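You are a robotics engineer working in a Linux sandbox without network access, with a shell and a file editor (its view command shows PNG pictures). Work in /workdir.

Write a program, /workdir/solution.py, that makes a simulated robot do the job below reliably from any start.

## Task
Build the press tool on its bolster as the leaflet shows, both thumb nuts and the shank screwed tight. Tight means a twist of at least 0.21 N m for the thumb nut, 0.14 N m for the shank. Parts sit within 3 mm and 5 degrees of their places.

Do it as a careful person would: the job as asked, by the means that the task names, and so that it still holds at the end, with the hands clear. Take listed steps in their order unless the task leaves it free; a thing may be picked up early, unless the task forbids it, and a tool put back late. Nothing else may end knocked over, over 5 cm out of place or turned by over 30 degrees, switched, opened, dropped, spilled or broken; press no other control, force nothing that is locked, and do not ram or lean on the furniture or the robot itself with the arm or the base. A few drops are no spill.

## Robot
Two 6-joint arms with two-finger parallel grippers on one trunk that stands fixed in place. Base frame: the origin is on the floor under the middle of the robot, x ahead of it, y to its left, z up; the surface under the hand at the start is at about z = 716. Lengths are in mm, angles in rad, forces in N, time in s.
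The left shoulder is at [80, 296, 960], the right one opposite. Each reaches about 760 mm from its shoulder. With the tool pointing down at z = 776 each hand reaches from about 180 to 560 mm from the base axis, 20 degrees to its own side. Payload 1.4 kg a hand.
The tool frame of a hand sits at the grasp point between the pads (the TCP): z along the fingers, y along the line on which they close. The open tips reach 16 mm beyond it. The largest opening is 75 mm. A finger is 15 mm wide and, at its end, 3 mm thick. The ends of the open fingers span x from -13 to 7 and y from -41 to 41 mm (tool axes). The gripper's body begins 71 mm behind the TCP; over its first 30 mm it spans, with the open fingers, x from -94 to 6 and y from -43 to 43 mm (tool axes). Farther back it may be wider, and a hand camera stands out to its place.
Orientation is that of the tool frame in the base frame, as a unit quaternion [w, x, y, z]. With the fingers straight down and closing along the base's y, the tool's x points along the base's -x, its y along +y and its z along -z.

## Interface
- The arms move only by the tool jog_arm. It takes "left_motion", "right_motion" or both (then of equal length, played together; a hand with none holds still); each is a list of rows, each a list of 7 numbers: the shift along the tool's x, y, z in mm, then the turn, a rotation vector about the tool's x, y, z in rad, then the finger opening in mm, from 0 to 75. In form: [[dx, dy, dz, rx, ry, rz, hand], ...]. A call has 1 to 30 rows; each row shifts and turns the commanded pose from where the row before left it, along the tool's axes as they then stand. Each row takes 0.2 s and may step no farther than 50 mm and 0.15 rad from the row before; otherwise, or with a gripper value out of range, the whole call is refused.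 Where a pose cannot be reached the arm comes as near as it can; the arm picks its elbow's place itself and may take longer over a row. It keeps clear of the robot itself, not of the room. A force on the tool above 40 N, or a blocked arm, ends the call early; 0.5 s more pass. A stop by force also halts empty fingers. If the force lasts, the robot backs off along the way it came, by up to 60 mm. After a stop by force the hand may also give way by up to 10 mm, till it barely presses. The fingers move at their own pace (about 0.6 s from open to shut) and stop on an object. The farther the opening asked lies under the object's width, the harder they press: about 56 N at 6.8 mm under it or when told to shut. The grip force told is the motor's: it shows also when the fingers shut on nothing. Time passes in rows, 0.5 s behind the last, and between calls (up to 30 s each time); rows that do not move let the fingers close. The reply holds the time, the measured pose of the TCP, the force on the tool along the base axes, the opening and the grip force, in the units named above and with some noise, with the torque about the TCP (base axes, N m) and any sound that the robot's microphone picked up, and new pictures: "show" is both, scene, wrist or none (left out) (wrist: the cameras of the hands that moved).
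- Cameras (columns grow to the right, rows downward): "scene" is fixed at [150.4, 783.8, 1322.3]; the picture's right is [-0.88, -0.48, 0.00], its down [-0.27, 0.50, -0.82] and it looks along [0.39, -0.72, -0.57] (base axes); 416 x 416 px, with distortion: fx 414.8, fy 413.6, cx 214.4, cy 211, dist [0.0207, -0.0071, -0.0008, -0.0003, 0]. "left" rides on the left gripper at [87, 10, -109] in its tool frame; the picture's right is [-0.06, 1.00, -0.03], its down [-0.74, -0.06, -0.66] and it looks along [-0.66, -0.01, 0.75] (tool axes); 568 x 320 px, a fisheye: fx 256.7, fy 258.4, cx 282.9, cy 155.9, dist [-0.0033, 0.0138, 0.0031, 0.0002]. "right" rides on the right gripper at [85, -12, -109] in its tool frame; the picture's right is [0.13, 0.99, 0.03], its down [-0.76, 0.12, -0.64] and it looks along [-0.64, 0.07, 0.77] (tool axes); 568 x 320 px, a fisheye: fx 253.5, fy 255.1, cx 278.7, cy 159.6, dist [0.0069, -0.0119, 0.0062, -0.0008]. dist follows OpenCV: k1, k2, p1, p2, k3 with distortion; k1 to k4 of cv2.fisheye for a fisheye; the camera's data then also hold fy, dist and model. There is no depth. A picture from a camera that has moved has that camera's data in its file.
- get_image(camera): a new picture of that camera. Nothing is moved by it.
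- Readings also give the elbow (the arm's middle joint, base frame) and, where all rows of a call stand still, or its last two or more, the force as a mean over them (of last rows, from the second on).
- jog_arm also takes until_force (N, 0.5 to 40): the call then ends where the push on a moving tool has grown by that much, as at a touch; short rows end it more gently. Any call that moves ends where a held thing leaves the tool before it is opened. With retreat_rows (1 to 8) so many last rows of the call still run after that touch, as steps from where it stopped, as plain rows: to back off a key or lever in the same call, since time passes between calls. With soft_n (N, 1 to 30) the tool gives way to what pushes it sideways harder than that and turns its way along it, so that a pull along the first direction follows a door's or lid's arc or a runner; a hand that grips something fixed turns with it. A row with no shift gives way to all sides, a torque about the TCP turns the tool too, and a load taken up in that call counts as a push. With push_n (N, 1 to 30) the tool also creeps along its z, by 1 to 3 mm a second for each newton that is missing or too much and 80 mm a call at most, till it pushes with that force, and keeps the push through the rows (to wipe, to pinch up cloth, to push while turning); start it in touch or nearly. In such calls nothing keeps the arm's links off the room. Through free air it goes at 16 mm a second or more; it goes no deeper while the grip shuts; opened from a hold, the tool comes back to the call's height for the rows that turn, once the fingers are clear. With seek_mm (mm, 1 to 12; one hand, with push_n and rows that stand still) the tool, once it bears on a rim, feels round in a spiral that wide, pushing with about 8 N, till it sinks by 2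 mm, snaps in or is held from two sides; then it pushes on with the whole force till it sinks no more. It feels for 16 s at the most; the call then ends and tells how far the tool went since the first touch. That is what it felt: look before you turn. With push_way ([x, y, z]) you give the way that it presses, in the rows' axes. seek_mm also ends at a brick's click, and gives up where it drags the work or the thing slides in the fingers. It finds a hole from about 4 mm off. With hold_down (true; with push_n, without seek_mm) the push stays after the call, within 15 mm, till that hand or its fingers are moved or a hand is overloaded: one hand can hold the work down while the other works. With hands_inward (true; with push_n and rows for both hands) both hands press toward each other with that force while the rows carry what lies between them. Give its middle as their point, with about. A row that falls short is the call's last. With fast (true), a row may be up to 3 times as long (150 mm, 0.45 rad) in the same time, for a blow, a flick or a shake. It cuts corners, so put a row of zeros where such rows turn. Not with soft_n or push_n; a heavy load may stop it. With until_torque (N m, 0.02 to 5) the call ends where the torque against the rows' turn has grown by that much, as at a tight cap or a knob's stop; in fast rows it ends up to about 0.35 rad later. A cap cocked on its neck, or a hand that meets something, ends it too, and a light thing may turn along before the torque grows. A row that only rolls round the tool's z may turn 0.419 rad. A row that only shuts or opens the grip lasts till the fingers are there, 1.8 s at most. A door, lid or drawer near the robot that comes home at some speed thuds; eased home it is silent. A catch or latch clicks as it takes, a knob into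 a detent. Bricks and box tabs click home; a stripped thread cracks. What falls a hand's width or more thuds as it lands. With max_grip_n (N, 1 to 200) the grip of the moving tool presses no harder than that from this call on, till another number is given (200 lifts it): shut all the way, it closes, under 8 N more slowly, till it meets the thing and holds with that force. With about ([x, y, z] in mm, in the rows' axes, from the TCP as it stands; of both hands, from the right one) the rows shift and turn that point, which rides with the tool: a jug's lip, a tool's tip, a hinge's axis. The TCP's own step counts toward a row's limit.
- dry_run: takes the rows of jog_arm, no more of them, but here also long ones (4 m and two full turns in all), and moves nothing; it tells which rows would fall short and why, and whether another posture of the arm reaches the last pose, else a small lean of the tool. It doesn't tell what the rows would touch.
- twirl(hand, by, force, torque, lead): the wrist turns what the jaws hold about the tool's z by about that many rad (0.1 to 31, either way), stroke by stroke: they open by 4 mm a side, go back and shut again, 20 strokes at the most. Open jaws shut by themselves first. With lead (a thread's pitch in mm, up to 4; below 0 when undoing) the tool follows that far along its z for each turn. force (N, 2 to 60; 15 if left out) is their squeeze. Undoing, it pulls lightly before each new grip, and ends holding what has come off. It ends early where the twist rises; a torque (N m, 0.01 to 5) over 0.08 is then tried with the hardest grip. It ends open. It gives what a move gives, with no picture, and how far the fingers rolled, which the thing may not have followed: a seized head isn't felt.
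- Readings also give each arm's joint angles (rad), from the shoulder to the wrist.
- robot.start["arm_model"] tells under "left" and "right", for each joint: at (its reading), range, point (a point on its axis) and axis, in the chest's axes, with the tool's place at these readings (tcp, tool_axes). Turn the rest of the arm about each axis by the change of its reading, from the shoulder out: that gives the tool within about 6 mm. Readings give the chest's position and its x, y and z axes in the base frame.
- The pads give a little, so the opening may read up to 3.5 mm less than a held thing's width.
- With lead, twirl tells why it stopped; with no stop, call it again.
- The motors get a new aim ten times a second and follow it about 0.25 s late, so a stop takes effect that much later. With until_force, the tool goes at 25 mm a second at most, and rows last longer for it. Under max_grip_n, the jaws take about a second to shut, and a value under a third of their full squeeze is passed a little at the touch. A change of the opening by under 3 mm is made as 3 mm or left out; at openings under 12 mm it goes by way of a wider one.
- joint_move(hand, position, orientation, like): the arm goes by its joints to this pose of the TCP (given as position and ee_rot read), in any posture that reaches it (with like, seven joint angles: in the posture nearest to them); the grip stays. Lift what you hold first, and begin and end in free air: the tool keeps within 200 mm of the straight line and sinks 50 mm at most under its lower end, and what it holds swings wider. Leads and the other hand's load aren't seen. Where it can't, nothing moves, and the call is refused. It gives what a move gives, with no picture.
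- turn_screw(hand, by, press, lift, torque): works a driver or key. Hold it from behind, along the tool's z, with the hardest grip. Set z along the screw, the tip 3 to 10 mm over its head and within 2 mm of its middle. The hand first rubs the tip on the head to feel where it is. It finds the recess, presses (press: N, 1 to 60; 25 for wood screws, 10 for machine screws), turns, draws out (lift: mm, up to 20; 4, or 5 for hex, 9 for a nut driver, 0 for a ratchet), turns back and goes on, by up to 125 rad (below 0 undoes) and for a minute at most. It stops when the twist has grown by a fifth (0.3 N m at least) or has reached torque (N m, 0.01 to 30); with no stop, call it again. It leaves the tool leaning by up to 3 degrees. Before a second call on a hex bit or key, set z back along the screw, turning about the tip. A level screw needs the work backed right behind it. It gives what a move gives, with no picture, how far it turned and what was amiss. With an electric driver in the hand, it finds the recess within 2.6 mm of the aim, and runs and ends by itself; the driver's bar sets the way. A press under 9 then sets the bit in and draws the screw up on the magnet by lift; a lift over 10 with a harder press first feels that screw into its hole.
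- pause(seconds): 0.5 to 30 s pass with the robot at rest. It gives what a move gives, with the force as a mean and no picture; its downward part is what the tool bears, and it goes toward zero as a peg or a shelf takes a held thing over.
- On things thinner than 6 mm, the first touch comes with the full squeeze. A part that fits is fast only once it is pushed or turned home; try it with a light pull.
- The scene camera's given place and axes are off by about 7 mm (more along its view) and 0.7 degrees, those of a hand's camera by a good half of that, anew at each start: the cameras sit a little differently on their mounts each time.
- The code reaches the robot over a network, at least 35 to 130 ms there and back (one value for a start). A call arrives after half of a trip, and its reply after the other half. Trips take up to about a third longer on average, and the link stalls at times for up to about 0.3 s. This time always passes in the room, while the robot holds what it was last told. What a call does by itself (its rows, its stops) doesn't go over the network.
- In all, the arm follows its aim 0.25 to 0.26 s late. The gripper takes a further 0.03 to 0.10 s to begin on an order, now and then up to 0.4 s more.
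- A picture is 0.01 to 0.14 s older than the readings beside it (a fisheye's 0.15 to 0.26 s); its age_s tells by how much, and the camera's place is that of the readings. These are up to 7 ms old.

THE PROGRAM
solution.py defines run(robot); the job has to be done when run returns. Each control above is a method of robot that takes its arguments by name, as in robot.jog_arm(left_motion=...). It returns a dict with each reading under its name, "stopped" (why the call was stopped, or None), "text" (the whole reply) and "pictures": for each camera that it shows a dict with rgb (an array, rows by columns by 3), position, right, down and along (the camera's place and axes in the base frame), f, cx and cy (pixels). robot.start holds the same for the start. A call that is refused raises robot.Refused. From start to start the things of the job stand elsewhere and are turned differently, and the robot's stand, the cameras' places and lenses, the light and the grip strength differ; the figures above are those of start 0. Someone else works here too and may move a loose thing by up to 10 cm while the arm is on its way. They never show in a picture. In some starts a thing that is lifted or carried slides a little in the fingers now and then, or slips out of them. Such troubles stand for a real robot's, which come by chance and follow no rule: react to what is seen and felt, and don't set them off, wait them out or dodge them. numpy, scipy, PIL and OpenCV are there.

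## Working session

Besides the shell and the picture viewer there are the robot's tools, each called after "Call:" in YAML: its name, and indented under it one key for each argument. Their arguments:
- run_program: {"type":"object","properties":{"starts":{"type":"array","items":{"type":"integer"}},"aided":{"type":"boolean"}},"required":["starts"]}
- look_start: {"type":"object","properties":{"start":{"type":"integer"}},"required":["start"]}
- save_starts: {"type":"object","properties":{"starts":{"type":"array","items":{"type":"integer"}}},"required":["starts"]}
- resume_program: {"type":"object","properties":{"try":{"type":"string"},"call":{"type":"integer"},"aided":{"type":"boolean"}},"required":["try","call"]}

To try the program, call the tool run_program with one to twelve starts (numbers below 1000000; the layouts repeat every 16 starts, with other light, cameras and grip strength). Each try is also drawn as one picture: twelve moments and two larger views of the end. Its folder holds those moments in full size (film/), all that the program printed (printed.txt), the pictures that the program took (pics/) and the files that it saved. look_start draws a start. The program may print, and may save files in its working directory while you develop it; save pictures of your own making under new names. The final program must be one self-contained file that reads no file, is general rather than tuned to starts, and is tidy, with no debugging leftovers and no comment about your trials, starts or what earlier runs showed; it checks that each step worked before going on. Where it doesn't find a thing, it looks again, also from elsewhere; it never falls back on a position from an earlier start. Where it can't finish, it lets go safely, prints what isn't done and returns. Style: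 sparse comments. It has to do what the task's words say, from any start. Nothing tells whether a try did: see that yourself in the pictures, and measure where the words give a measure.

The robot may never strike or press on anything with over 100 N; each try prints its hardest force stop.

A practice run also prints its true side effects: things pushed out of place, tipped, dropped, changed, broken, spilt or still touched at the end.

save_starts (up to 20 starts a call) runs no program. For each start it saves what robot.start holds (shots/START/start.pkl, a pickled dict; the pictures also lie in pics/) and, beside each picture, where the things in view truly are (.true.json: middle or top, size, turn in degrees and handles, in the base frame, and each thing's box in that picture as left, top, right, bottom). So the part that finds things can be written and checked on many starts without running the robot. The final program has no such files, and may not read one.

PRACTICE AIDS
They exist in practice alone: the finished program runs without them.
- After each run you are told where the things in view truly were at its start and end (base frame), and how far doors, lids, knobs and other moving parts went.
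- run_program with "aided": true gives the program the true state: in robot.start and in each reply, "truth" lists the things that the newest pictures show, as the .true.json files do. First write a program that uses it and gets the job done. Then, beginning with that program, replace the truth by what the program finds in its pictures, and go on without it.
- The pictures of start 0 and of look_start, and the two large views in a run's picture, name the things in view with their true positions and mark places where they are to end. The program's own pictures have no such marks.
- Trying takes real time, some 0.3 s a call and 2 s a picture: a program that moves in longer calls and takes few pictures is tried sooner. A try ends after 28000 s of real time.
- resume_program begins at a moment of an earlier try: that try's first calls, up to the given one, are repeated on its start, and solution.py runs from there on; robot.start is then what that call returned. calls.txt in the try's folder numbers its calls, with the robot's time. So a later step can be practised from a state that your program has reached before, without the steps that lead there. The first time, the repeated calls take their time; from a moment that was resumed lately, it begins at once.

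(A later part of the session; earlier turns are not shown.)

```bash
cd /workdir; ./lg 034_start208 | grep -v "look\|align\|trim\|reach [0-9]" | grep -m1 -B4 -A4 "cannot reach" | cut -c1-150;  ./lg 034_start209 | awk -F'[][ ]' '$2>=578 && $2<=580' | grep "align\|look " | cut -c1-170; ./lg 034_start223 | grep -v "look\|align\|trim\|reach [0-9]" | grep -m1 -B5 -A4 "out of reach" | cut -c1-150; python exp/st.py 034 214 219 | cut -c1-200; ./sm 034 208 209 211 216 218 223 | grep "nut\|shank" | cut -c1-330 | head -12
```

```text
[1085 1907] !! again [-6.6 -1.5 -1.8 -1.1 5.5 2.5]
[1087 1909] !! again [-14.3 -0.5 -4.3 1 2.9 -0.2]
[1088 1911] base [0 0 0 -0.5 -0.3 0] 0.92
[1088 1911] SEEN thumb nut 7.39 7.50 45.19 18.75 0.68 [-0.1 -0.1 7.5] 0.90
[1091 1919] TROUBLE the right arm cannot reach that far 
[1091 1919] SWEEP 12 left 0.21
[1091 1919] route 0.00 -50.45 27.00
[1093 1926] route 0.00 -59.57 27.00
[1096 1932] base [0 0 0 -0.4 0 -0.1] 0.90
[578 801] look 7 [-0.3 0 0.1 0.2 0.4 1.2]
[579 801] look 12 [0.1 0.1 -0.3 -0.7 0.1 1.3]
[579 801] align 3 [0.1 -0.2 0 -0.2 0 0.1] 0.94
[580 801] look 6 [-0.2 0.2 0 0.1 0.7 1.7]
[580 801] align 10 [0.1 -0.2 -0.2 -1.9 0.6 -1.1] 0.93
[580 801] align 10 [0.2 -0.3 -0.2 -0.1 0.1 0] 0.81
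[580 801] align 1 [0 0 0.1 -0.2 -0.1 0.6] 0.99
[580 801] align 1 [0 0 0 0 0 0] 0.00
[737 1090] route 0.00 -72.27 16.27
[739 1101] route 0.00 -48.79 5.81
[739 1101] route 20.00 -28.79 11.77
[739 1101] route 60.00 11.21 17.25
[741 1107] lined up 95.98
[743 1108] !! jog_arm None ["left hand out of reach, approached as far as the arm can: row 3 (row 3: the arm would meet the robot's body; short by 6.0
[743 1108] TROUBLE the left arm was stopped: out of reach 
[745 1110] PLAN thick punch [183.7 283.1 22.8]
[745 1110] way 7.17 [(array([184., 283., 0]), np.int64(0), -24, np.float64(0.61)), (array([382., 365., 4]), np.int64(0), -24, np.float64(0.84)), (arra
[745 1110] route 100.00 14.00 7.03
dowel  P 11111112111111111111 F 22222222112212222222 h -1.0 1.5 e [0.2  0.23 0.24] 0.32 sh [0.25 0.5  0.55]
die pl P 1111112111 F 0101101011 h 0.0 0.0 e [0.51 0.52 0.55] 0.56 sh [0.74 0.85 0.88]
spacer P 11151111111111111111 F 00020000000000000000 h -0.5 0.5 e [0.34 0.36 0.37] 0.42 sh [0.44 0.44 0.5 ]
stripp P 1112111111 F 1100101011 h -0.5 0.0 e [0.61 0.63 0.64] 0.66 sh [0.77 0.9  0.9 ]
pillar P 11111111111111111111 F 10100110110000110101 h 0.0 4.5 e [0.3  0.36 0.37] 0.42 sh [0.29 0.37 0.4 ]
spring P 11191111111111111 F 01110101100000110 h -1.0 2.0 e [0.4  0.41 0.42] 0.51 sh [0.25 0.28 0.41]
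bush   P 1111111111111211 F 0001000000000100 h -1.0 0.5 e [0.34 0.37 0.37] 0.43 sh [0.37 0.46 0.5 ]
punch  P 24423332 F 01011000 h -1.0 0.0 e [0.6  0.62 0.62] 0.65 sh [0.61 0.72 0.73]
thin p P 1111111131111111 F 1011010111011001 h 0.0 0.5 e [0.47 0.49 0.49] 0.56 sh [0.42 0.57 0.66]
thick  P 11111111 F 11010021 h 0.0 0.5 e [0.49 0.52 0.52] 0.54 sh [0.49 0.63 0.7 ]
head p P 22234432 F 01000111 h -0.5 0.0 e [0.63 0.63 0.63] 0.67 sh [0.67 0.75 0.82]
thumb  P 1111111111111111 F 1111000000010111 h -1.5 1.0 e [0.38 0.41 0.45] 0.5 sh [0.63 0.64 0.66]
shank  P 1111111 F 0000110 h -1.0 1.0 e [0.3  0.44 0.45] 0.47 sh [0.56 0.61 0.63]
arrival [ 3.4  7.2 11.2 13.7] [(14, '218', '410'), (15, '209', '138'), (15, '223', '765'), (17, '216', '594'), (17, '223', '141'), (29, '208', '976')]
1057 nut g-1.3 P(0.5 0 -3.6) L6:0.4 S0.4(-0.2 0 0.4) m61/7 e0.49 1085 !! again -6.6 -1.5 -1.8 -1.1 5.5 2.5 1087 !! again -14.3 -0.5 -4.3 1 2.9 -0.2 S7.4(-0.1 -0.1 7.5) m45/18 e0.68 1091 TROUBLE the right arm cannot reach that far  S7.5(0.2 0 6.6) m45/26 e0.69 S5.3(0.2 0 4.1) m38/12 e0.59 S2.8(-0.1 0.3 1.6) m39/10 e0.63 S1.0(-0.1
1170 nut g-1.3 P(0 0.1 -3.4) L6:0.8 S0.8(-0.1 -0.1 0.2) m53/12 e0.45 S7.2(-0.2 0.3 6.6) m36/16 e0.53 S5.2(-0.3 0.1 4) m34/5 e0.53 S2.6(-0.2 0.1 1) m34/5 e0.52 S0.4(0.7 -0.1 1.3) m24/1 e0.49 S1.3(0.1 -0.3 -0.4) m39/21 e0.63 1302 TIGHT nut 4 1 4 2 5 -1 3 1 0 1 4 4 24.60 56.40 1318 TIGHT nut 2 3 3 0 -1 0 -1 -1 4 4 5 8 24.30 55.90 1
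1464 shank g-1.0 P(0 0.3 -4.8) S0.0(-0.2 0.4 -0.9) m49/39 e0.49 S4.7(-0.2 0.2 4.7) m32/14 e0.52 S3.4(-0.2 0 2.3) m25/12 e0.45 S1.0(0 -0.3 0.9) m27/12 e0.48 S0.2(-0.1 -0.1 0) m30/6 e0.50 S-0.3(-0.1 0 0) m27/5 e0.44 S0.0(-0.1 0.1 -0.4) m34/13 e0.53 1589 TIGHT shank 37 35 22.10 55.40
1108 nut g-0.9 P(0.1 0.3 -2.5) L6:1.7 S1.2(-0.1 -0.2 1.2) m59/35 e0.53 S8.4(-0.1 0.1 8.1) m42/19 e0.62 S6.7(-0.2 0.4 5.6) m34/6 e0.53 S4.2(0 0.1 3) m37/7 e0.60 S1.6(-0.1 0.2 0) m36/6 e0.57
1302 nut g-1.1 P(-0.7 -0.5 -2.8) L6:1.2 S1.2(-0.2 0 1.2) m62/40 e0.57 S8.5(0.1 0.2 8.1) m40/19 e0.57 S6.8(-0.3 0.2 6) m36/4 e0.54 S4.7(-0.1 0.3 3.1) m38/7 e0.58 S1.7(-0.3 0.4 0.6) m35/3 e0.55 S0.0(-0.3 0.5 -0.3) m36/5 e0.52 S-0.3(0.1 0.3 -0.8) m41/21 e0.63 1470 TIGHT nut 22 30 37 37 25.80 53.30 S-0.0(0.2 0.3 -0.3) m40/22 e0.61 1
1562 shank g-0.8 P(0 -0.1 -4.4) S0.0(-0.2 -0.2 -0.2) m44/32 e0.44 S5.6(0.1 0 5.7) m35/18 e0.50 S4.2(0.1 -0.1 3.1) m36/8 e0.52 S1.6(0.2 -0.1 0) m33/8 e0.48 S-0.3(0.1 -0.1 0) m35/9 e0.54 S-0.0(0 -0.1 0) m33/14 e0.55 1680 TIGHT shank 25 34 28 23.30 53.00
934 nut g-1.1 P(0.2 0.4 -5.5) S0.0(0 0 -1.4) m63/19 e0.53 S5.8(-0.2 -0.1 6) m47/17 e0.67 S4.6(-0.2 -0.1 3.1) m42/2 e0.62 S1.7(-0.2 -0.1 0.6) m44/3 e0.62 S0.3(-0.4 -0.3 0) m41/2 e0.57
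1025 nut g-0.8 P(0.3 -0.3 -5.1) S0.0(-0.1 -0.2 -1.4) m61/22 e0.52 S5.9(0.1 0.1 5.1) m42/18 e0.62 S3.7(0.1 0 2.6) m34/2 e0.50 S1.2(-0.1 0.1 0) m34/2 e0.49 S-0.3(-0.1 0.1 -0.5) m36/0 e0.49 S-0.5(0.1 -0.1 -0.9) m41/19 e0.59 1149 TIGHT nut 21 28 29 27 32 39 38 25.30 55.70 S-0.1(-0.2 0.1 -0.9) m45/23 e0.68 1179 TIGHT nut 26 30 38 58 
1219 shank g-0.9 P(0.2 -0.2 -4.9) S0.0(0 0.1 -0.8) m51/37 e0.47 S5.0(0.1 0 4.5) m38/15 e0.55 S3.2(0.1 0.1 2.1) m28/7 e0.45 S0.7(0.1 0 -0.2) m29/6 e0.44 S-0.2(0.1 -0.1 0) m32/13 e0.55 1326 TIGHT shank 24 25 45 23.20 55.80
840 shank g-1.1 L4:0
942 nut g-1.2 P(-0.4 -0.3 -5.0) S0.0(0 0 -0.8) m59/35 e0.50 S6.5(0 0.2 5.6) m43/21 e0.66 S4.2(0.1 0.1 3.6) m40/7 e0.60 S2.2(0.2 -0.2 1.1) m41/6 e0.61 S0.6(0.1 0.1 0.1) m41/6 e0.61
1056 nut g-1.2 P(0.1 0 -5.3) S0.0(0.3 0 -1.2) m50/11 e0.41 S6.1(0.1 0.1 5.7) m33/9 e0.48 S4.4(0 0 3.6) m38/1 e0.52 S2.4(0 0.1 1.1) m35/1 e0.51 S0.3(-0.1 0.1 -0.5) m35/1 e0.51 S-0.5(0.2 0 -0.8) m39/19 e0.56 1189 TIGHT nut 3 0 5 6 4 5 2 5 1 2 4 0 25.60 52.90 1205 TIGHT nut 1 3 5 8 7 4 12 15 18 18 27 33 25.90 53.50 1212 TIGHT nut 3
```

```bash
cd /workdir; wc -l src/*.py; ls exp | head -100
```

```text
   126 src/a_geom.py
   192 src/b_view.py
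   168 src/c_model.py
   170 src/d_calib.py
   204 src/e_parts.py
   229 src/f_bench.py
   189 src/g_arm.py
   300 src/h_plan.py
   314 src/i_hand.py
   118 src/j_screw.py
   247 src/k_job.py
    95 src/z_dev.py
  2352 total
005_start0.ba
005_start7.ba
_e.py
a1.py
ba.py
base0.py
base1.py
cache
dims.py
e.py
e1.py
e2.py
e3.py
e30.py
e31.py
e32.py
e33.py
e34.py
e35.py
e36.py
ed.py
fing.pkl
fing.py
fing2.py
fit.py
fit2.py
kin.py
mont.py
o1
o2
off.py
p1.py
par.sh
ratios.py
res.py
st.py
t1.py
t10.py
t11.py
t12.py
t13.py
t14.py
t15.py
t16.py
t17.py
t18.py
t19.py
t2.py
t20.py
t21.py
t22.py
t23.py
t24.py
t25.py
t26.py
t27.py
t3.py
t30.py
t31.py
t32.py
t33.py
t34.py
t35.py
t36.py
t37.py
t38.out
t38.py
t39.out
t39.py
t4.py
t40.py
t41.py
t42.py
t43.py
t44.py
t45.py
t46.py
t47.py
t48.py
t49.py
t5.py
t50.py
t51.py
t52.py
t53.py
t54.py
t55.py
t56.py
t57.py
t58.py
t59.py
t6.py
t60.py
t61.py
t7.py
t8.py
t9.py
v1.py
v2.py
v3.py
```

```bash
cd /workdir; cat src/a_geom.py src/c_model.py src/g_arm.py
```

```text
"""Builds the press tool on its bolster with two soft arms and their hand cameras.

Lengths are in mm. The world frame is the base frame with the bench top at z = 0.
Knots in the bench top calibrate the arms; parts are found by fitting their outlines.
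"""
import copy
import itertools
from collections import namedtuple
from contextlib import suppress
from functools import cached_property, partial

import cv2
import numpy as np
from numpy.linalg import inv, solve
from scipy import ndimage, sparse
from scipy.sparse.csgraph import connected_components, dijkstra
from scipy.spatial import ConvexHull, cKDTree

X, Y, Z = np.eye(3)


class Trouble(Exception):
    """A move did not work out, but may on another try."""


class Failure(Exception):
    """The job cannot be finished."""


# ---------------------------------------------------------------- geometry

def norm(v):
    return np.sqrt((np.asarray(v) ** 2).sum(-1))


def unit(v):
    return v / (norm(v)[..., None] + 1e-12)


def cross(a, b):
    return a[..., [1, 2, 0]] * b[..., [2, 0, 1]] - a[..., [2, 0, 1]] * b[..., [1, 2, 0]]


def wrap(angle, period=2 * np.pi):
    return (angle + period / 2) % period - period / 2


def rot(v):
    return cv2.Rodrigues(np.array(v, float))[0]


def rotvec(R):
    return cv2.Rodrigues(np.array(R[:3, :3], float))[0].ravel()


def quat_matrix(q):
    v = np.array(q[1:], float)
    return rot(unit(v) * 2 * np.arctan2(norm(v), q[0]))


def frame(p=(0, 0, 0), R=np.eye(3)):
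    T = np.eye(4)
    T[:3, :3], T[:3, 3] = R, p
    return T


def carry(T, points):
    return np.asarray(points, float) @ T[:3, :3].T + T[:3, 3]


def nudged(T, shift=(0, 0, 0), turn=(0, 0, 0), about=None):
    """T turned about a point (its origin by default) and shifted, in world axes."""
    R = rot(turn)
    about = T[:3, 3] if about is None else about
    return frame(about + R @ (T[:3, 3] - about) + shift, R @ T[:3, :3])


def offset(A, B):
    """The shift and turn that nudge A onto B."""
    return np.concatenate([B[:3, 3] - A[:3, 3], rotvec(B[:3, :3] @ A[:3, :3].T)])


def heading(v):
    return np.arctan2(v[1], v[0])


def spokes(count, start=0.0):
    a = start + np.arange(count) * 2 * np.pi / count
    return np.stack([np.cos(a), np.sin(a), 0 * a], 1)


def segment(a, b, step):
    """Points along a line, and its direction at each."""
    a, b = np.array(a, float), np.array(b, float)
    n = max(1, int(round(norm(b - a) / step)))
    return a + np.outer((np.arange(n) + 0.5) / n, b - a), np.tile(unit(b - a), (n, 1))


def corners(xs, ys, zs):
    return np.array(list(itertools.product(xs, ys, zs)), float)


class Solid:
    """A convex body."""

    def __init__(self, points, planes=None):
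        self.points = np.asarray(points, float)
        self.planes = np.unique(ConvexHull(self.points).equations.round(6), axis=0) if planes is None else planes
        self.centre = (self.points.max(0) + self.points.min(0)) / 2
        self.radius = norm(self.points - self.centre).max()

    def at(self, T):
        normals = self.planes[:, :3] @ T[:3, :3].T
        return Solid(carry(T, self.points), np.column_stack([normals, self.planes[:, 3] - normals @ T[:3, 3]]))

    def distance(self, points):
        return (points @ self.planes[:, :3].T + self.planes[:, 3]).max(-1)

    def hides(self, eye, points, grow=0.0):
        """Which of the points lie behind or in the body as seen from eye."""
        room = grow - self.planes[:, :3] @ eye - self.planes[:, 3]
        rate = (points - eye) @ self.planes[:, :3].T + 1e-9
        t = room / rate
        return np.where(rate < 0, t, 0).max(-1) < np.where(rate > 0, t, 1).min(-1).clip(None, 1)


# ---------------------------------------------------------------- the arm's model

JOINTS = [0, 1, 3, 4, 5, 6]
MIDWAY = np.array([0, 0.5, 1.5, 1.1, 1.57, 0])
FRICTION = np.array([7, 28, 17, 13, 14, 14]) * 1e-3  # how far a joint trails its command
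STIFFNESS = np.array([80, 80, 80, 10, 10, 10]) * 1e3  # N mm / rad
BENCH_HEIGHT = 720.0
TIP = 15.5
WRIST = np.array([-44, 0, -166.3])
SHOULDER_OFFSET, UPPER_ARM, FOREARM, WRIST_LINK, STRAIGHT_ELBOW = 20.0, 264.0, 252.2, 74.0, 0.24

# Rows: joint offset, give under weight, give under drive, gear error, slack, base pose, flange pose, stretch.
ERROR_MEAN = 1e-3 * np.array([[0, 10, 0, 0, 0, 0], [0, 0, 1, 6.9, 3.2, 0], [-0.4, -1.9, -0.8, -1.1, -1.1, -1.1],
                              [0, 12, 7, 4, 3.5, -2], [2.2, 0, 0, 2.3, 2, 2.1], [0, 0, -3e3, 0, -17, 0],
                              [0, 0, 0, 1.4, -2.9, 0], [-7, 0, 0, 0, 0, 0]])
ERROR_SPREAD = 1e-3 * np.array([[25, 20, 20, 50, 35, 50], [0.1, 1.5, 2.5, 3, 2.5, 0.1], [0.3] * 6, [3, 8, 8, 6, 5, 2],
                                [0.6] * 6, [10e3, 8e3, 12e3, 10, 10, 1], [3e3, 3e3, 5e3, 8, 8, 8], [16, 2, 2, 3, 4, 2]])

# A finger's outline as its camera sees it, with y counted from the pad.
FINGER_OUTLINE = np.array([[-40.8, 0, -34.3], [-8.3, 0, 14.5], [4.8, 0, 15.1], [7.3, 1.85, 12.0],
                           [7.3, 6.6, -14.8], [6.9, 19.2, -44.0], [8.5, 22.8, -57.3]])
FINGER = [[(x, y, TIP) for x in (-8.5, 6) for y in (0, 2.5)] + [(x, y, -15) for x in (-28, 7) for y in (0, 7)],
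          [(x, y, -15) for x in (-28, 7) for y in (0, 7)]
          + [(7, 20, -44), (-48, 14, -44), *corners((-62, 8), (0, 23), (-58, -71))],
          corners((-94, -60), (0, 12), (-58, -71))]

# Balls that cover the arm: (link, share of its length, offset, radius), (x, y, z, radius), and one for the camera.
LINK_BALLS = np.array([[1, 0.5, 0, 45], [1, 0.75, 0, 45], [2, 0, 0, 51], [2, 0.17, 45, 45], [2, 0.34, 43, 46],
                       [2, 0.5, 37, 40], [2, 0.67, 24, 40], [2, 0.84, 17, 47], [3, 0, -4, 54], [3, 1, 27, 40]])
HAND_BALLS = np.array([[-49, 0, -158, 24], [-39, 0, -112, 38], [-74, 18, -75, 24], [-74, -18, -75, 24], [-10, 22, -69, 18],
                       [-10, -22, -69, 18], [-34, 0, -34, 17], [-6, 0, -28, 17], [1, 0, 12, 5], [47, 0, -126, 4]])
BALL_RADII = np.array([*LINK_BALLS[:, 3], *HAND_BALLS[:, 3], 12])
FINGERS = {side: [Solid(np.array(points) * [1, side, 1]) for points in FINGER] for side in (1, -1)}


def camera_pose(picture):
    return frame(picture["position"], rot(rotvec(np.array([picture[k] for k in ("right", "down", "along")]).T)))


class ArmModel:
    """Where the tool is read to be, and where it truly is, for given motor angles."""

    def __init__(self, side, start):
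        given = start["arm_model"][side]
        chest = np.array(start["chest position"]) - BENCH_HEIGHT * Z
        self.side = side
        self.zero = np.array(given["at"])[JOINTS]
        self.limits = np.array(given["range"])[JOINTS].T
        self.pivots = np.array(given["point"])[JOINTS] + chest
        self.axes = unit(np.array(given["axis"])[JOINTS])
        self.home = frame(given["tcp"] + chest, rot(rotvec(np.array(given["tool_axes"]).T)))
        self.mount = inv(self.home) @ frame(-BENCH_HEIGHT * Z) @ camera_pose(start["pictures"][side])
        self.base = self.pivots[0] * [1, 1, 0]
        self.error = ERROR_MEAN.copy()
        self.error_cov = np.diag(ERROR_SPREAD.ravel() ** 2)
        self.bias = np.zeros(6)
        self.white = np.ones(3)
        eye = self.mount[:3, 3]
        self.housing = [Solid(corners((-94, 10), (-43, 43), (-66, -101))),
                        Solid(corners((-90, -10), (-34, 34), (-101, -200)))]
        self.camera = [Solid(corners((-14, 14), (-14, 14), (-28, 0))).at(self.mount),
                       Solid(corners((-12, eye[0] + 8), (eye[1] - 8, eye[1] + 8), (eye[2] - 22, eye[2] - 3)))]

    def chain(self, q):
        """The tool's pose as read, its Jacobian and the joints' places."""
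        R, t = np.eye(3), np.zeros(3)
        axes, pivots = np.empty((2, 6, 3))
        for i, (axis, pivot, angle) in enumerate(zip(self.axes, self.pivots, q - self.zero)):
            axes[i], pivots[i] = R @ axis, R @ pivot + t
            R = R @ rot(axis * angle)
            t = pivots[i] - R @ pivot
        T = frame(t, R) @ self.home
        return T, np.vstack([cross(axes, T[:3, 3] - pivots).T, axes.T]), pivots

    def weight(self, q):
        """The torque that the arm's own weight puts on each joint, in N m."""
        T, J, pivots = self.chain(q)
        centres = np.vstack([(pivots[1:4] + pivots[2:5]) / 2, pivots[5] + 30 * T[:3, 2]])
        borne = np.array([1.5, 1.0, 0.5, 1.1]) * (np.array([1, 2, 3, 5]) >= np.arange(6)[:, None])
        levers = borne @ centres - borne.sum(1)[:, None] * pivots
        return 9.81e-3 * (cross(levers, -Z) * J[3:].T).sum(1)

    def error_terms(self, q, lead):
        weight = self.weight(q)
        slack = np.tanh((weight - 1e-3 * STIFFNESS * lead) / 0.12)
        return np.array([np.ones(6), weight, lead / FRICTION, q - MIDWAY, slack])

    def true_pose(self, q, lead=0.0, slopes=False):
        """The tool's true pose; lead is how far the joints' commands are ahead of them."""
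        terms = self.error_terms(q, lead)
        T, J, pivots = self.chain(q + (self.error[:5] * terms).sum(0))
        base, flange, stretch = self.error[5:]
        by_stretch = np.kron(np.eye(6, 3), (T[:3, 3] - self.base - 300 * X)[:2])
        T = nudged(T, base[:3] + by_stretch[:3] @ stretch, base[3:], pivots[0]) @ frame(flange[:3], rot(flange[3:]))
        if not slopes:
            return nudged(T, self.bias[:3], self.bias[3:])
        by_base = np.eye(6)
        by_base[:3, 3:] = cross(np.eye(3), T[:3, 3] - pivots[0]).T
        return T, np.hstack([*(J * term for term in terms), by_base, np.kron(np.eye(2), T[:3, :3]), by_stretch])

    def postures(self, T):
        """Rough joint angles for any number of tool poses, in closed form."""
        T = nudged(np.eye(4), -self.error[5, :3], -self.error[5, 3:], self.pivots[0]) @ T
        wrist = T[..., :3, :3] @ (WRIST - self.error[6, :3]) + T[..., :3, 3] - self.base
        out, way = unit(wrist * [1, 1, 0]), self.axes[0, 2]
        across = np.einsum("...i,...ij->j...", cross(Z, out), T[..., :3, :3])
        pitch = np.arctan2((out * T[..., :3, 2]).sum(-1), T[..., 2, 2]) % (2 * np.pi)
        span = (wrist[..., 2] - self.pivots[1, 2] + 1j * (norm(wrist[..., :2]) - SHOULDER_OFFSET)
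                - WRIST_LINK * np.exp(1j * pitch))
        bend = np.arccos(((abs(span) ** 2 - UPPER_ARM ** 2 - FOREARM ** 2) / (2 * UPPER_ARM * FOREARM)).clip(-1, 1))
        shoulder, elbow = np.angle(span / (UPPER_ARM + FOREARM * np.exp(1j * bend))), bend + STRAIGHT_ELBOW
        return np.stack([way * np.arctan2(out[..., 1], out[..., 0]), shoulder, elbow, pitch - shoulder - elbow,
                         np.arccos(way * across[2].clip(-1, 1)), way * np.arctan2(*across[:2])], -1) - self.error[0]

    def solve(self, T, lead=0.0):
        """Motor angles that truly put the tool at T."""
        q, scale = self.postures(T), np.array([1, 1, 1, 250, 250, 250])
        for _ in range(15):
            q[2] = max(q[2], STRAIGHT_ELBOW + 0.1)
            miss, J = offset(self.true_pose(q, lead), T) * scale, self.chain(q)[1] * scale[:, None]
            if norm(miss) < 0.05:
                return q
            q += solve(J.T @ J + 4 * np.eye(6), J.T @ miss).clip(-0.3, 0.3)
        raise Trouble(f"the {self.side} arm cannot reach that far")

    def leeway(self, q):
        """How far the nearest joint is from its limit, or the elbow from nearly straight."""
        return np.minimum(np.minimum(q - self.limits[0], self.limits[1] - q).min(-1), q[..., 2] - STRAIGHT_ELBOW - 0.22)

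    def hand(self, gap):
        return [solid.at(frame(side * gap / 2 * Y)) for side in (1, -1) for solid in FINGERS[side]] + self.housing

    def balls(self, q):
        """Centres of the balls that cover the arm, as the robot reads it."""
        T, _, pivots = self.chain(q)
        links = LINK_BALLS[:, 0].astype(int)
        along = pivots[links + 1] - pivots[links]
        outward = unit(cross(along, cross(Z, pivots[1] - pivots[0])))
        return np.vstack([pivots[links] + LINK_BALLS[:, 1:2] * along + LINK_BALLS[:, 2:3] * outward,
                          carry(T, HAND_BALLS[:, :3]), carry(T @ self.mount, [3, 2, -16])])

    def fit_mount(self, pictures):
        """Corrects the camera's place and colour cast by the fingers in (picture, opening) pairs."""
        def outline(gap, guess, x):
            ends = [(FINGER_OUTLINE + (gap + 0.4 + x[6]) / 2 * Y) * [1, side, 1] for side in (1, -1)]
            lines = [segment(a, b, 2.2) for e in ends for a, b in list(zip(e, e[1:]))[0 if gap > 30 else 2:]]
            points, tangents = (np.vstack(column) for column in zip(*lines))
            return carry(nudged(np.eye(4), guess + x[:3], x[3:6], self.mount[:3, 3]), points), tangents

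        def fit(guess):
            x, _, share = fit_outlines(
                lambda x: [(view, *outline(gap, guess, x), lambda y, gap=gap: outline(gap, guess, y)[0]) for view, gap in views],
                [4, 3, 4, 0.005, 0.005, 0.005, 0.3], (14, 10, 7, 5, 3, 2, 2, 1.5))
            return share, nudged(np.eye(4), guess + x[:3], x[3:6], self.mount[:3, 3])

        views = [(View(picture, self.mount), gap) for picture, gap in pictures]
        fits = [fit(guess) for guess in sorted(corners((0, -6, 6), (0, -5, 5, -10, 10), (0, -8, 8)), key=norm)]
        best = max(share for share, _ in fits)
        note("MOUNT", best, fits[0][0])
        if best < 0.5:
            raise Trouble(f"the {self.side} camera does not make out its fingers")
        self.mount = inv(next(motion for share, motion in fits if share > best - 0.03)) @ self.mount
        face = corners([7], (-12, -9, 9, 12), (-40, -45, -50))
        grey = np.median([view.sample(view.pixels(face + np.sign(face) * gap / 2 * Y)[None])
                          for view, gap in ((View(p, self.mount), gap) for p, gap in pictures)], (1, 2)).sum(0)
        self.white = grey / grey.mean()


# ---------------------------------------------------------------- moving an arm

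ROW_SHIFT, ROW_TURN = 45.0, 0.142
APPROACH = np.array([1, 1, 1, -1, 1, 1])  # the way in which each joint comes to rest
IDLE = APPROACH * [0.6, 0.2, 0, 0.3, 0.5, 0.5]  # share of the friction that keeps the gears on one flank
RUN_UP = 0.013
SCATTER = np.array([1.2, 2.5, 4.5, 2.2, 1.5, 2.0]) * 1e-3

# A joint's lead by: friction, friction under weight, weight, load, and local errors forward and back.
LEAD_MEAN = np.array([[5, 8.5, 7.5, 13, 12.5, 13], [1.7] * 6, [0, -0.6, -0.5, -3, -3, 0], [1] * 6, [0] * 6, [0] * 6]).T
LEAD_SPREAD = np.array([[2.5] * 6, [0.3] * 6, [0.3, 0.3, 0.4, 3, 3, 1], [0.3] * 6,
                        [1, 3, 3, 2, 1.5, 1.5], [1, 6, 4, 2, 1.5, 1.5]]).T


def tool_axes(yaw, tilt=0.0, side=0.0):
    """Fingers down with the camera opposite yaw; tilt leans the fingertips toward yaw."""
    return rot(yaw * Z) @ rot(-tilt * Y) @ rot(side * X) @ np.diag([-1.0, 1, -1])


class Arm(ArmModel):
    """Drives an arm by its joints, commanding each ahead of its goal by its friction and load."""

    def __init__(self, robot, side):
        super().__init__(side, robot.start)
        self.robot, self.sign = robot, 1 if side == "left" else -1
        self.command, self.synced = self.zero.copy(), True
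        self.way = np.zeros(6)
        self.habit, self.habit_cov = LEAD_MEAN.copy(), LEAD_SPREAD[..., None] ** 2 * np.eye(6)
        self.held, self.grasp, self.load = None, np.eye(4), 0.0
        self.partner, self.parking = None, frame([200, 500 * self.sign, 230], tool_axes(0.9 * self.sign))
        self.berths = {"other arm": 45, "body": 25}
        self.read(robot.start)
        self.opening = min(self.gap, 75)

    def read(self, reply):
        q = np.array(reply[self.side + "_joint angles"])[JOINTS]
        told = frame(reply[self.side + "_position"] - BENCH_HEIGHT * Z, quat_matrix(reply[self.side + "_ee_rot"]))
        T, J, _ = self.chain(q)
        scale = np.array([10, 10, 10, 1e3, 1e3, 1e3])
        J = J * scale[:, None]
        self.q = q + solve(J.T @ J + 1e6 * np.eye(6), J.T @ (offset(T, told) * scale))
        self.gap = reply[self.side + "_finger_gap"]
        self.twist = reply[self.side + "_torque"][2]

    @property
    def pose(self):
        return self.true_pose(self.q, self.command - self.q)

    @property
    def parked(self):
        return norm(offset(self.pose, self.parking)[:3]) < 60

    @property
    def slipped(self):
        return self.held and self.gap < self.held.shape.width - 3.5

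    def rates(self):
        """How the held part, or else the tool, moves with each joint."""
        T, J, _ = self.chain(self.q)
        return np.vstack([J[:3] + cross(J[3:].T, T[:3, :3] @ self.grasp[:3, 3]).T, J[3:]])

    def rows_to(self, command, pace):
        step = offset(self.chain(self.command)[0], self.chain(command)[0]) / pace
        for count in itertools.count(2 + int(max(norm(step[:3]) / ROW_SHIFT, norm(step[3:]) / ROW_TURN))):
            poses = [self.chain(q)[0] for q in np.linspace(self.command, command, count)]
            steps = np.array([[*D[:3, 3], *rotvec(D)] for D in (inv(a) @ b for a, b in zip(poses, poses[1:]))])
            if norm(steps[:, :3]).max() < 49 * pace and norm(steps[:, 3:]).max() < 0.148 * pace:
                self.command = command
                return steps.tolist()

    def send(self, commands, rest=0, wait=0, **options):
        low = np.maximum(self.limits[0] + 0.01, [-9, -9, STRAIGHT_ELBOW + 0.12, -9, -9, -9])
        pace, still = 2.2 if options.get("fast") else 1, [[0.0] * 6]
        steps = [step for command in commands for step in self.rows_to(command.clip(low, self.limits[1] - 0.01), pace)]
        rows = [step + [float(self.opening)] for step in still * wait + steps + still * rest]
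        for k in range(0, len(rows), 30):
            reply = self.robot.jog_arm(**{self.side + "_motion": rows[k:k + 30]}, **options)
            self.read(reply)
            if reply["stopped"] or "out of reach" in reply["text"]:
                self.command, self.synced = self.q.copy(), False
                for arm, obstacle in itertools.product((self, self.partner), self.berths):
                    arm.berths[obstacle] += 6 * (obstacle in reply["text"])
                raise Trouble(f"the {self.side} arm was stopped: {reply['stopped'] or 'out of reach'}")

    def sync(self):
        """Eases the joints by an absolute command, which ends any drift of the rows. Needs free air."""
        command = self.q + self.lead(self.q, IDLE)
        T = self.chain(command)[0]
        half = rotvec(T) / 2
        try:
            self.read(self.robot.joint_move(hand=self.side, position=(T[:3, 3] + BENCH_HEIGHT * Z).tolist(),
                                            orientation=[np.cos(norm(half)), *np.sin(norm(half)) * unit(half)],
                                            like=np.insert(command, 2, 0).tolist()))
            self.command, self.synced = command, True
        except self.robot.Refused as why:
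            note("!! refused", why)
            self.ease()

    def lead_terms(self, q, way):
        weight, load = self.weight(q), 1e3 * self.load * self.chain(q)[1][2] / STIFFNESS
        return 1e-3 * np.array([way, way * abs(weight), weight, load, (1 + way) / 2, (1 - way) / 2]).T

    def lead(self, q, way):
        """How far ahead to command joints that go this way (-1 to 1)."""
        return (self.habit * self.lead_terms(q, way)).sum(1)

    def learn(self, way, goal):
        """Kalman update of the leads from how far the joints came to rest from their goal."""
        terms = self.lead_terms(goal, way) * ((way != 0) | (abs(goal - self.q) > 2.5 * SCATTER))[:, None]
        spread = np.einsum("jab,jb->ja", self.habit_cov, terms)
        gain = spread / ((spread * terms).sum(1) + SCATTER ** 2)[:, None]
        self.habit += gain * (goal - self.q).clip(-5 * SCATTER, 5 * SCATTER)[:, None]
        self.habit_cov -= gain[:, :, None] * spread[:, None]
        self.habit_cov[:, 4:, 4:] += 0.03 * LEAD_SPREAD[:, 4:, None] ** 2 * np.eye(2)

    def follow(self, path, rest=0, **options):
        commands = []
        for a, b in zip([self.q, *path], path):
            self.way = np.clip(self.way + (b - a) / 0.002, -1, 1)
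            commands.append(b + self.lead(b, self.way))
        if norm(path[-1] - self.q) > 0.3:
            self.habit[:, 4:] = self.habit_cov[:, 4:] = self.habit_cov[:, :, 4:] = 0
            self.habit_cov[:, 4:, 4:] = LEAD_SPREAD[:, 4:, None] ** 2 * np.eye(2)
        self.send(commands, rest, **options)

    def line(self, A, B, step):
        """Joint angles along the straight way from pose A to pose B."""
        move = offset(A, B)
        shares = np.linspace(0, 1, int(max(norm(move[:3]), 150 * norm(move[3:])) / step) + 2)[1:]
        return [self.solve(nudged(A, t * move[:3], t * move[3:])) for t in shares]

    def ease(self):
        self.send([self.q + self.lead(self.q, IDLE)])

    def trim(self, need):
        """Turns some joints by small angles, each with a run-up so that it slides to its goal."""
        moving, goal = need != 0, self.q + need
        back = APPROACH * np.minimum(APPROACH * need - RUN_UP, 0) * moving
        start = self.q + back
        commands = [start + self.lead(start, np.where(back, -APPROACH, IDLE))] * 2 * int(back.any())
        if back[1]:
            self.send(commands[:1])
            self.learn(np.sign(back), start)
            commands, goal[1] = [], max(goal[1], self.q[1])
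        lead = self.lead(goal, np.where(moving, APPROACH, IDLE))
        commands += [0.3 * start + 0.7 * goal + lead] + [goal + lead] * 3
        self.way = np.where(moving, APPROACH, self.way)
        self.send(commands + [goal + self.lead(goal, IDLE)])
        self.learn(APPROACH * moving, goal)
        note("    trim", (need * 1e3).round(), "left", ((goal - self.q) * 1e3).round())

    def reach(self, T, within, above=0.0, tries=6, turn=0.015):
        """Brings the tool to T, judged at the held part's foot; with above, to where a dip ends at T."""
        for attempt in range(tries + 1):
            rates, weigh = self.rates(), np.diag(1 / np.array([*within, 0.018, 0.018, turn]))
            miss = offset(self.pose @ self.grasp, T @ self.grasp) + above * rates[:, 1] / rates[2, 1]
            if above:
                weigh[:2, 2] = -weigh[:2, :2] @ rates[:2, 1] / rates[2, 1]
            miss, rates = weigh @ miss, weigh @ rates
            note("    reach", attempt, miss[:3] * within, miss[3:], norm(miss))
            if norm(miss) < 1.25 or attempt == tries:
                return norm(miss)
            choices = []
            for joints in np.array(list(itertools.product((0, 1), repeat=6)))[1:]:
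                need = solve((rates * joints).T @ (rates * joints) + 50 * np.eye(6), (rates * joints).T @ miss)
                choices.append((norm(miss - rates @ need) ** 2 + ((rates * joints * SCATTER) ** 2).sum(), need * joints))
            self.trim(min(choices, key=lambda choice: choice[0])[1].clip(-0.12, 0.12))

    def dip(self, depth, force):
        """Lowers the tool by the shoulder alone, whose path friction cannot bend, and then presses."""
        rates, held = self.rates(), self.command.copy()
        shoulder = np.eye(6)[1]
        held[1] = (self.q + self.lead(self.q, APPROACH))[1]
        commands = [held - shoulder * d / rates[2, 1] for d in np.linspace(2, depth + 2, 2 + int(depth / 4))]
        self.send(commands + [commands[-1] - share * force * rates[2] / STIFFNESS for share in (0, 0.6, 1)])

    def grip(self, opening):
        self.opening = min(opening, 75)
        self.send([], 1, max_grip_n=200)

    def picture(self):
        return self.robot.get_image(camera=self.side)["pictures"][self.side]

    def shoot(self):
        other, T = self.partner, self.partner.pose
        other_hand = [solid.at(T) for solid in other.hand(other.gap) + other.camera if not other.parked]
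        return Shot(self.picture(), self, self.q, self.command - self.q, self.gap, other_hand)
```

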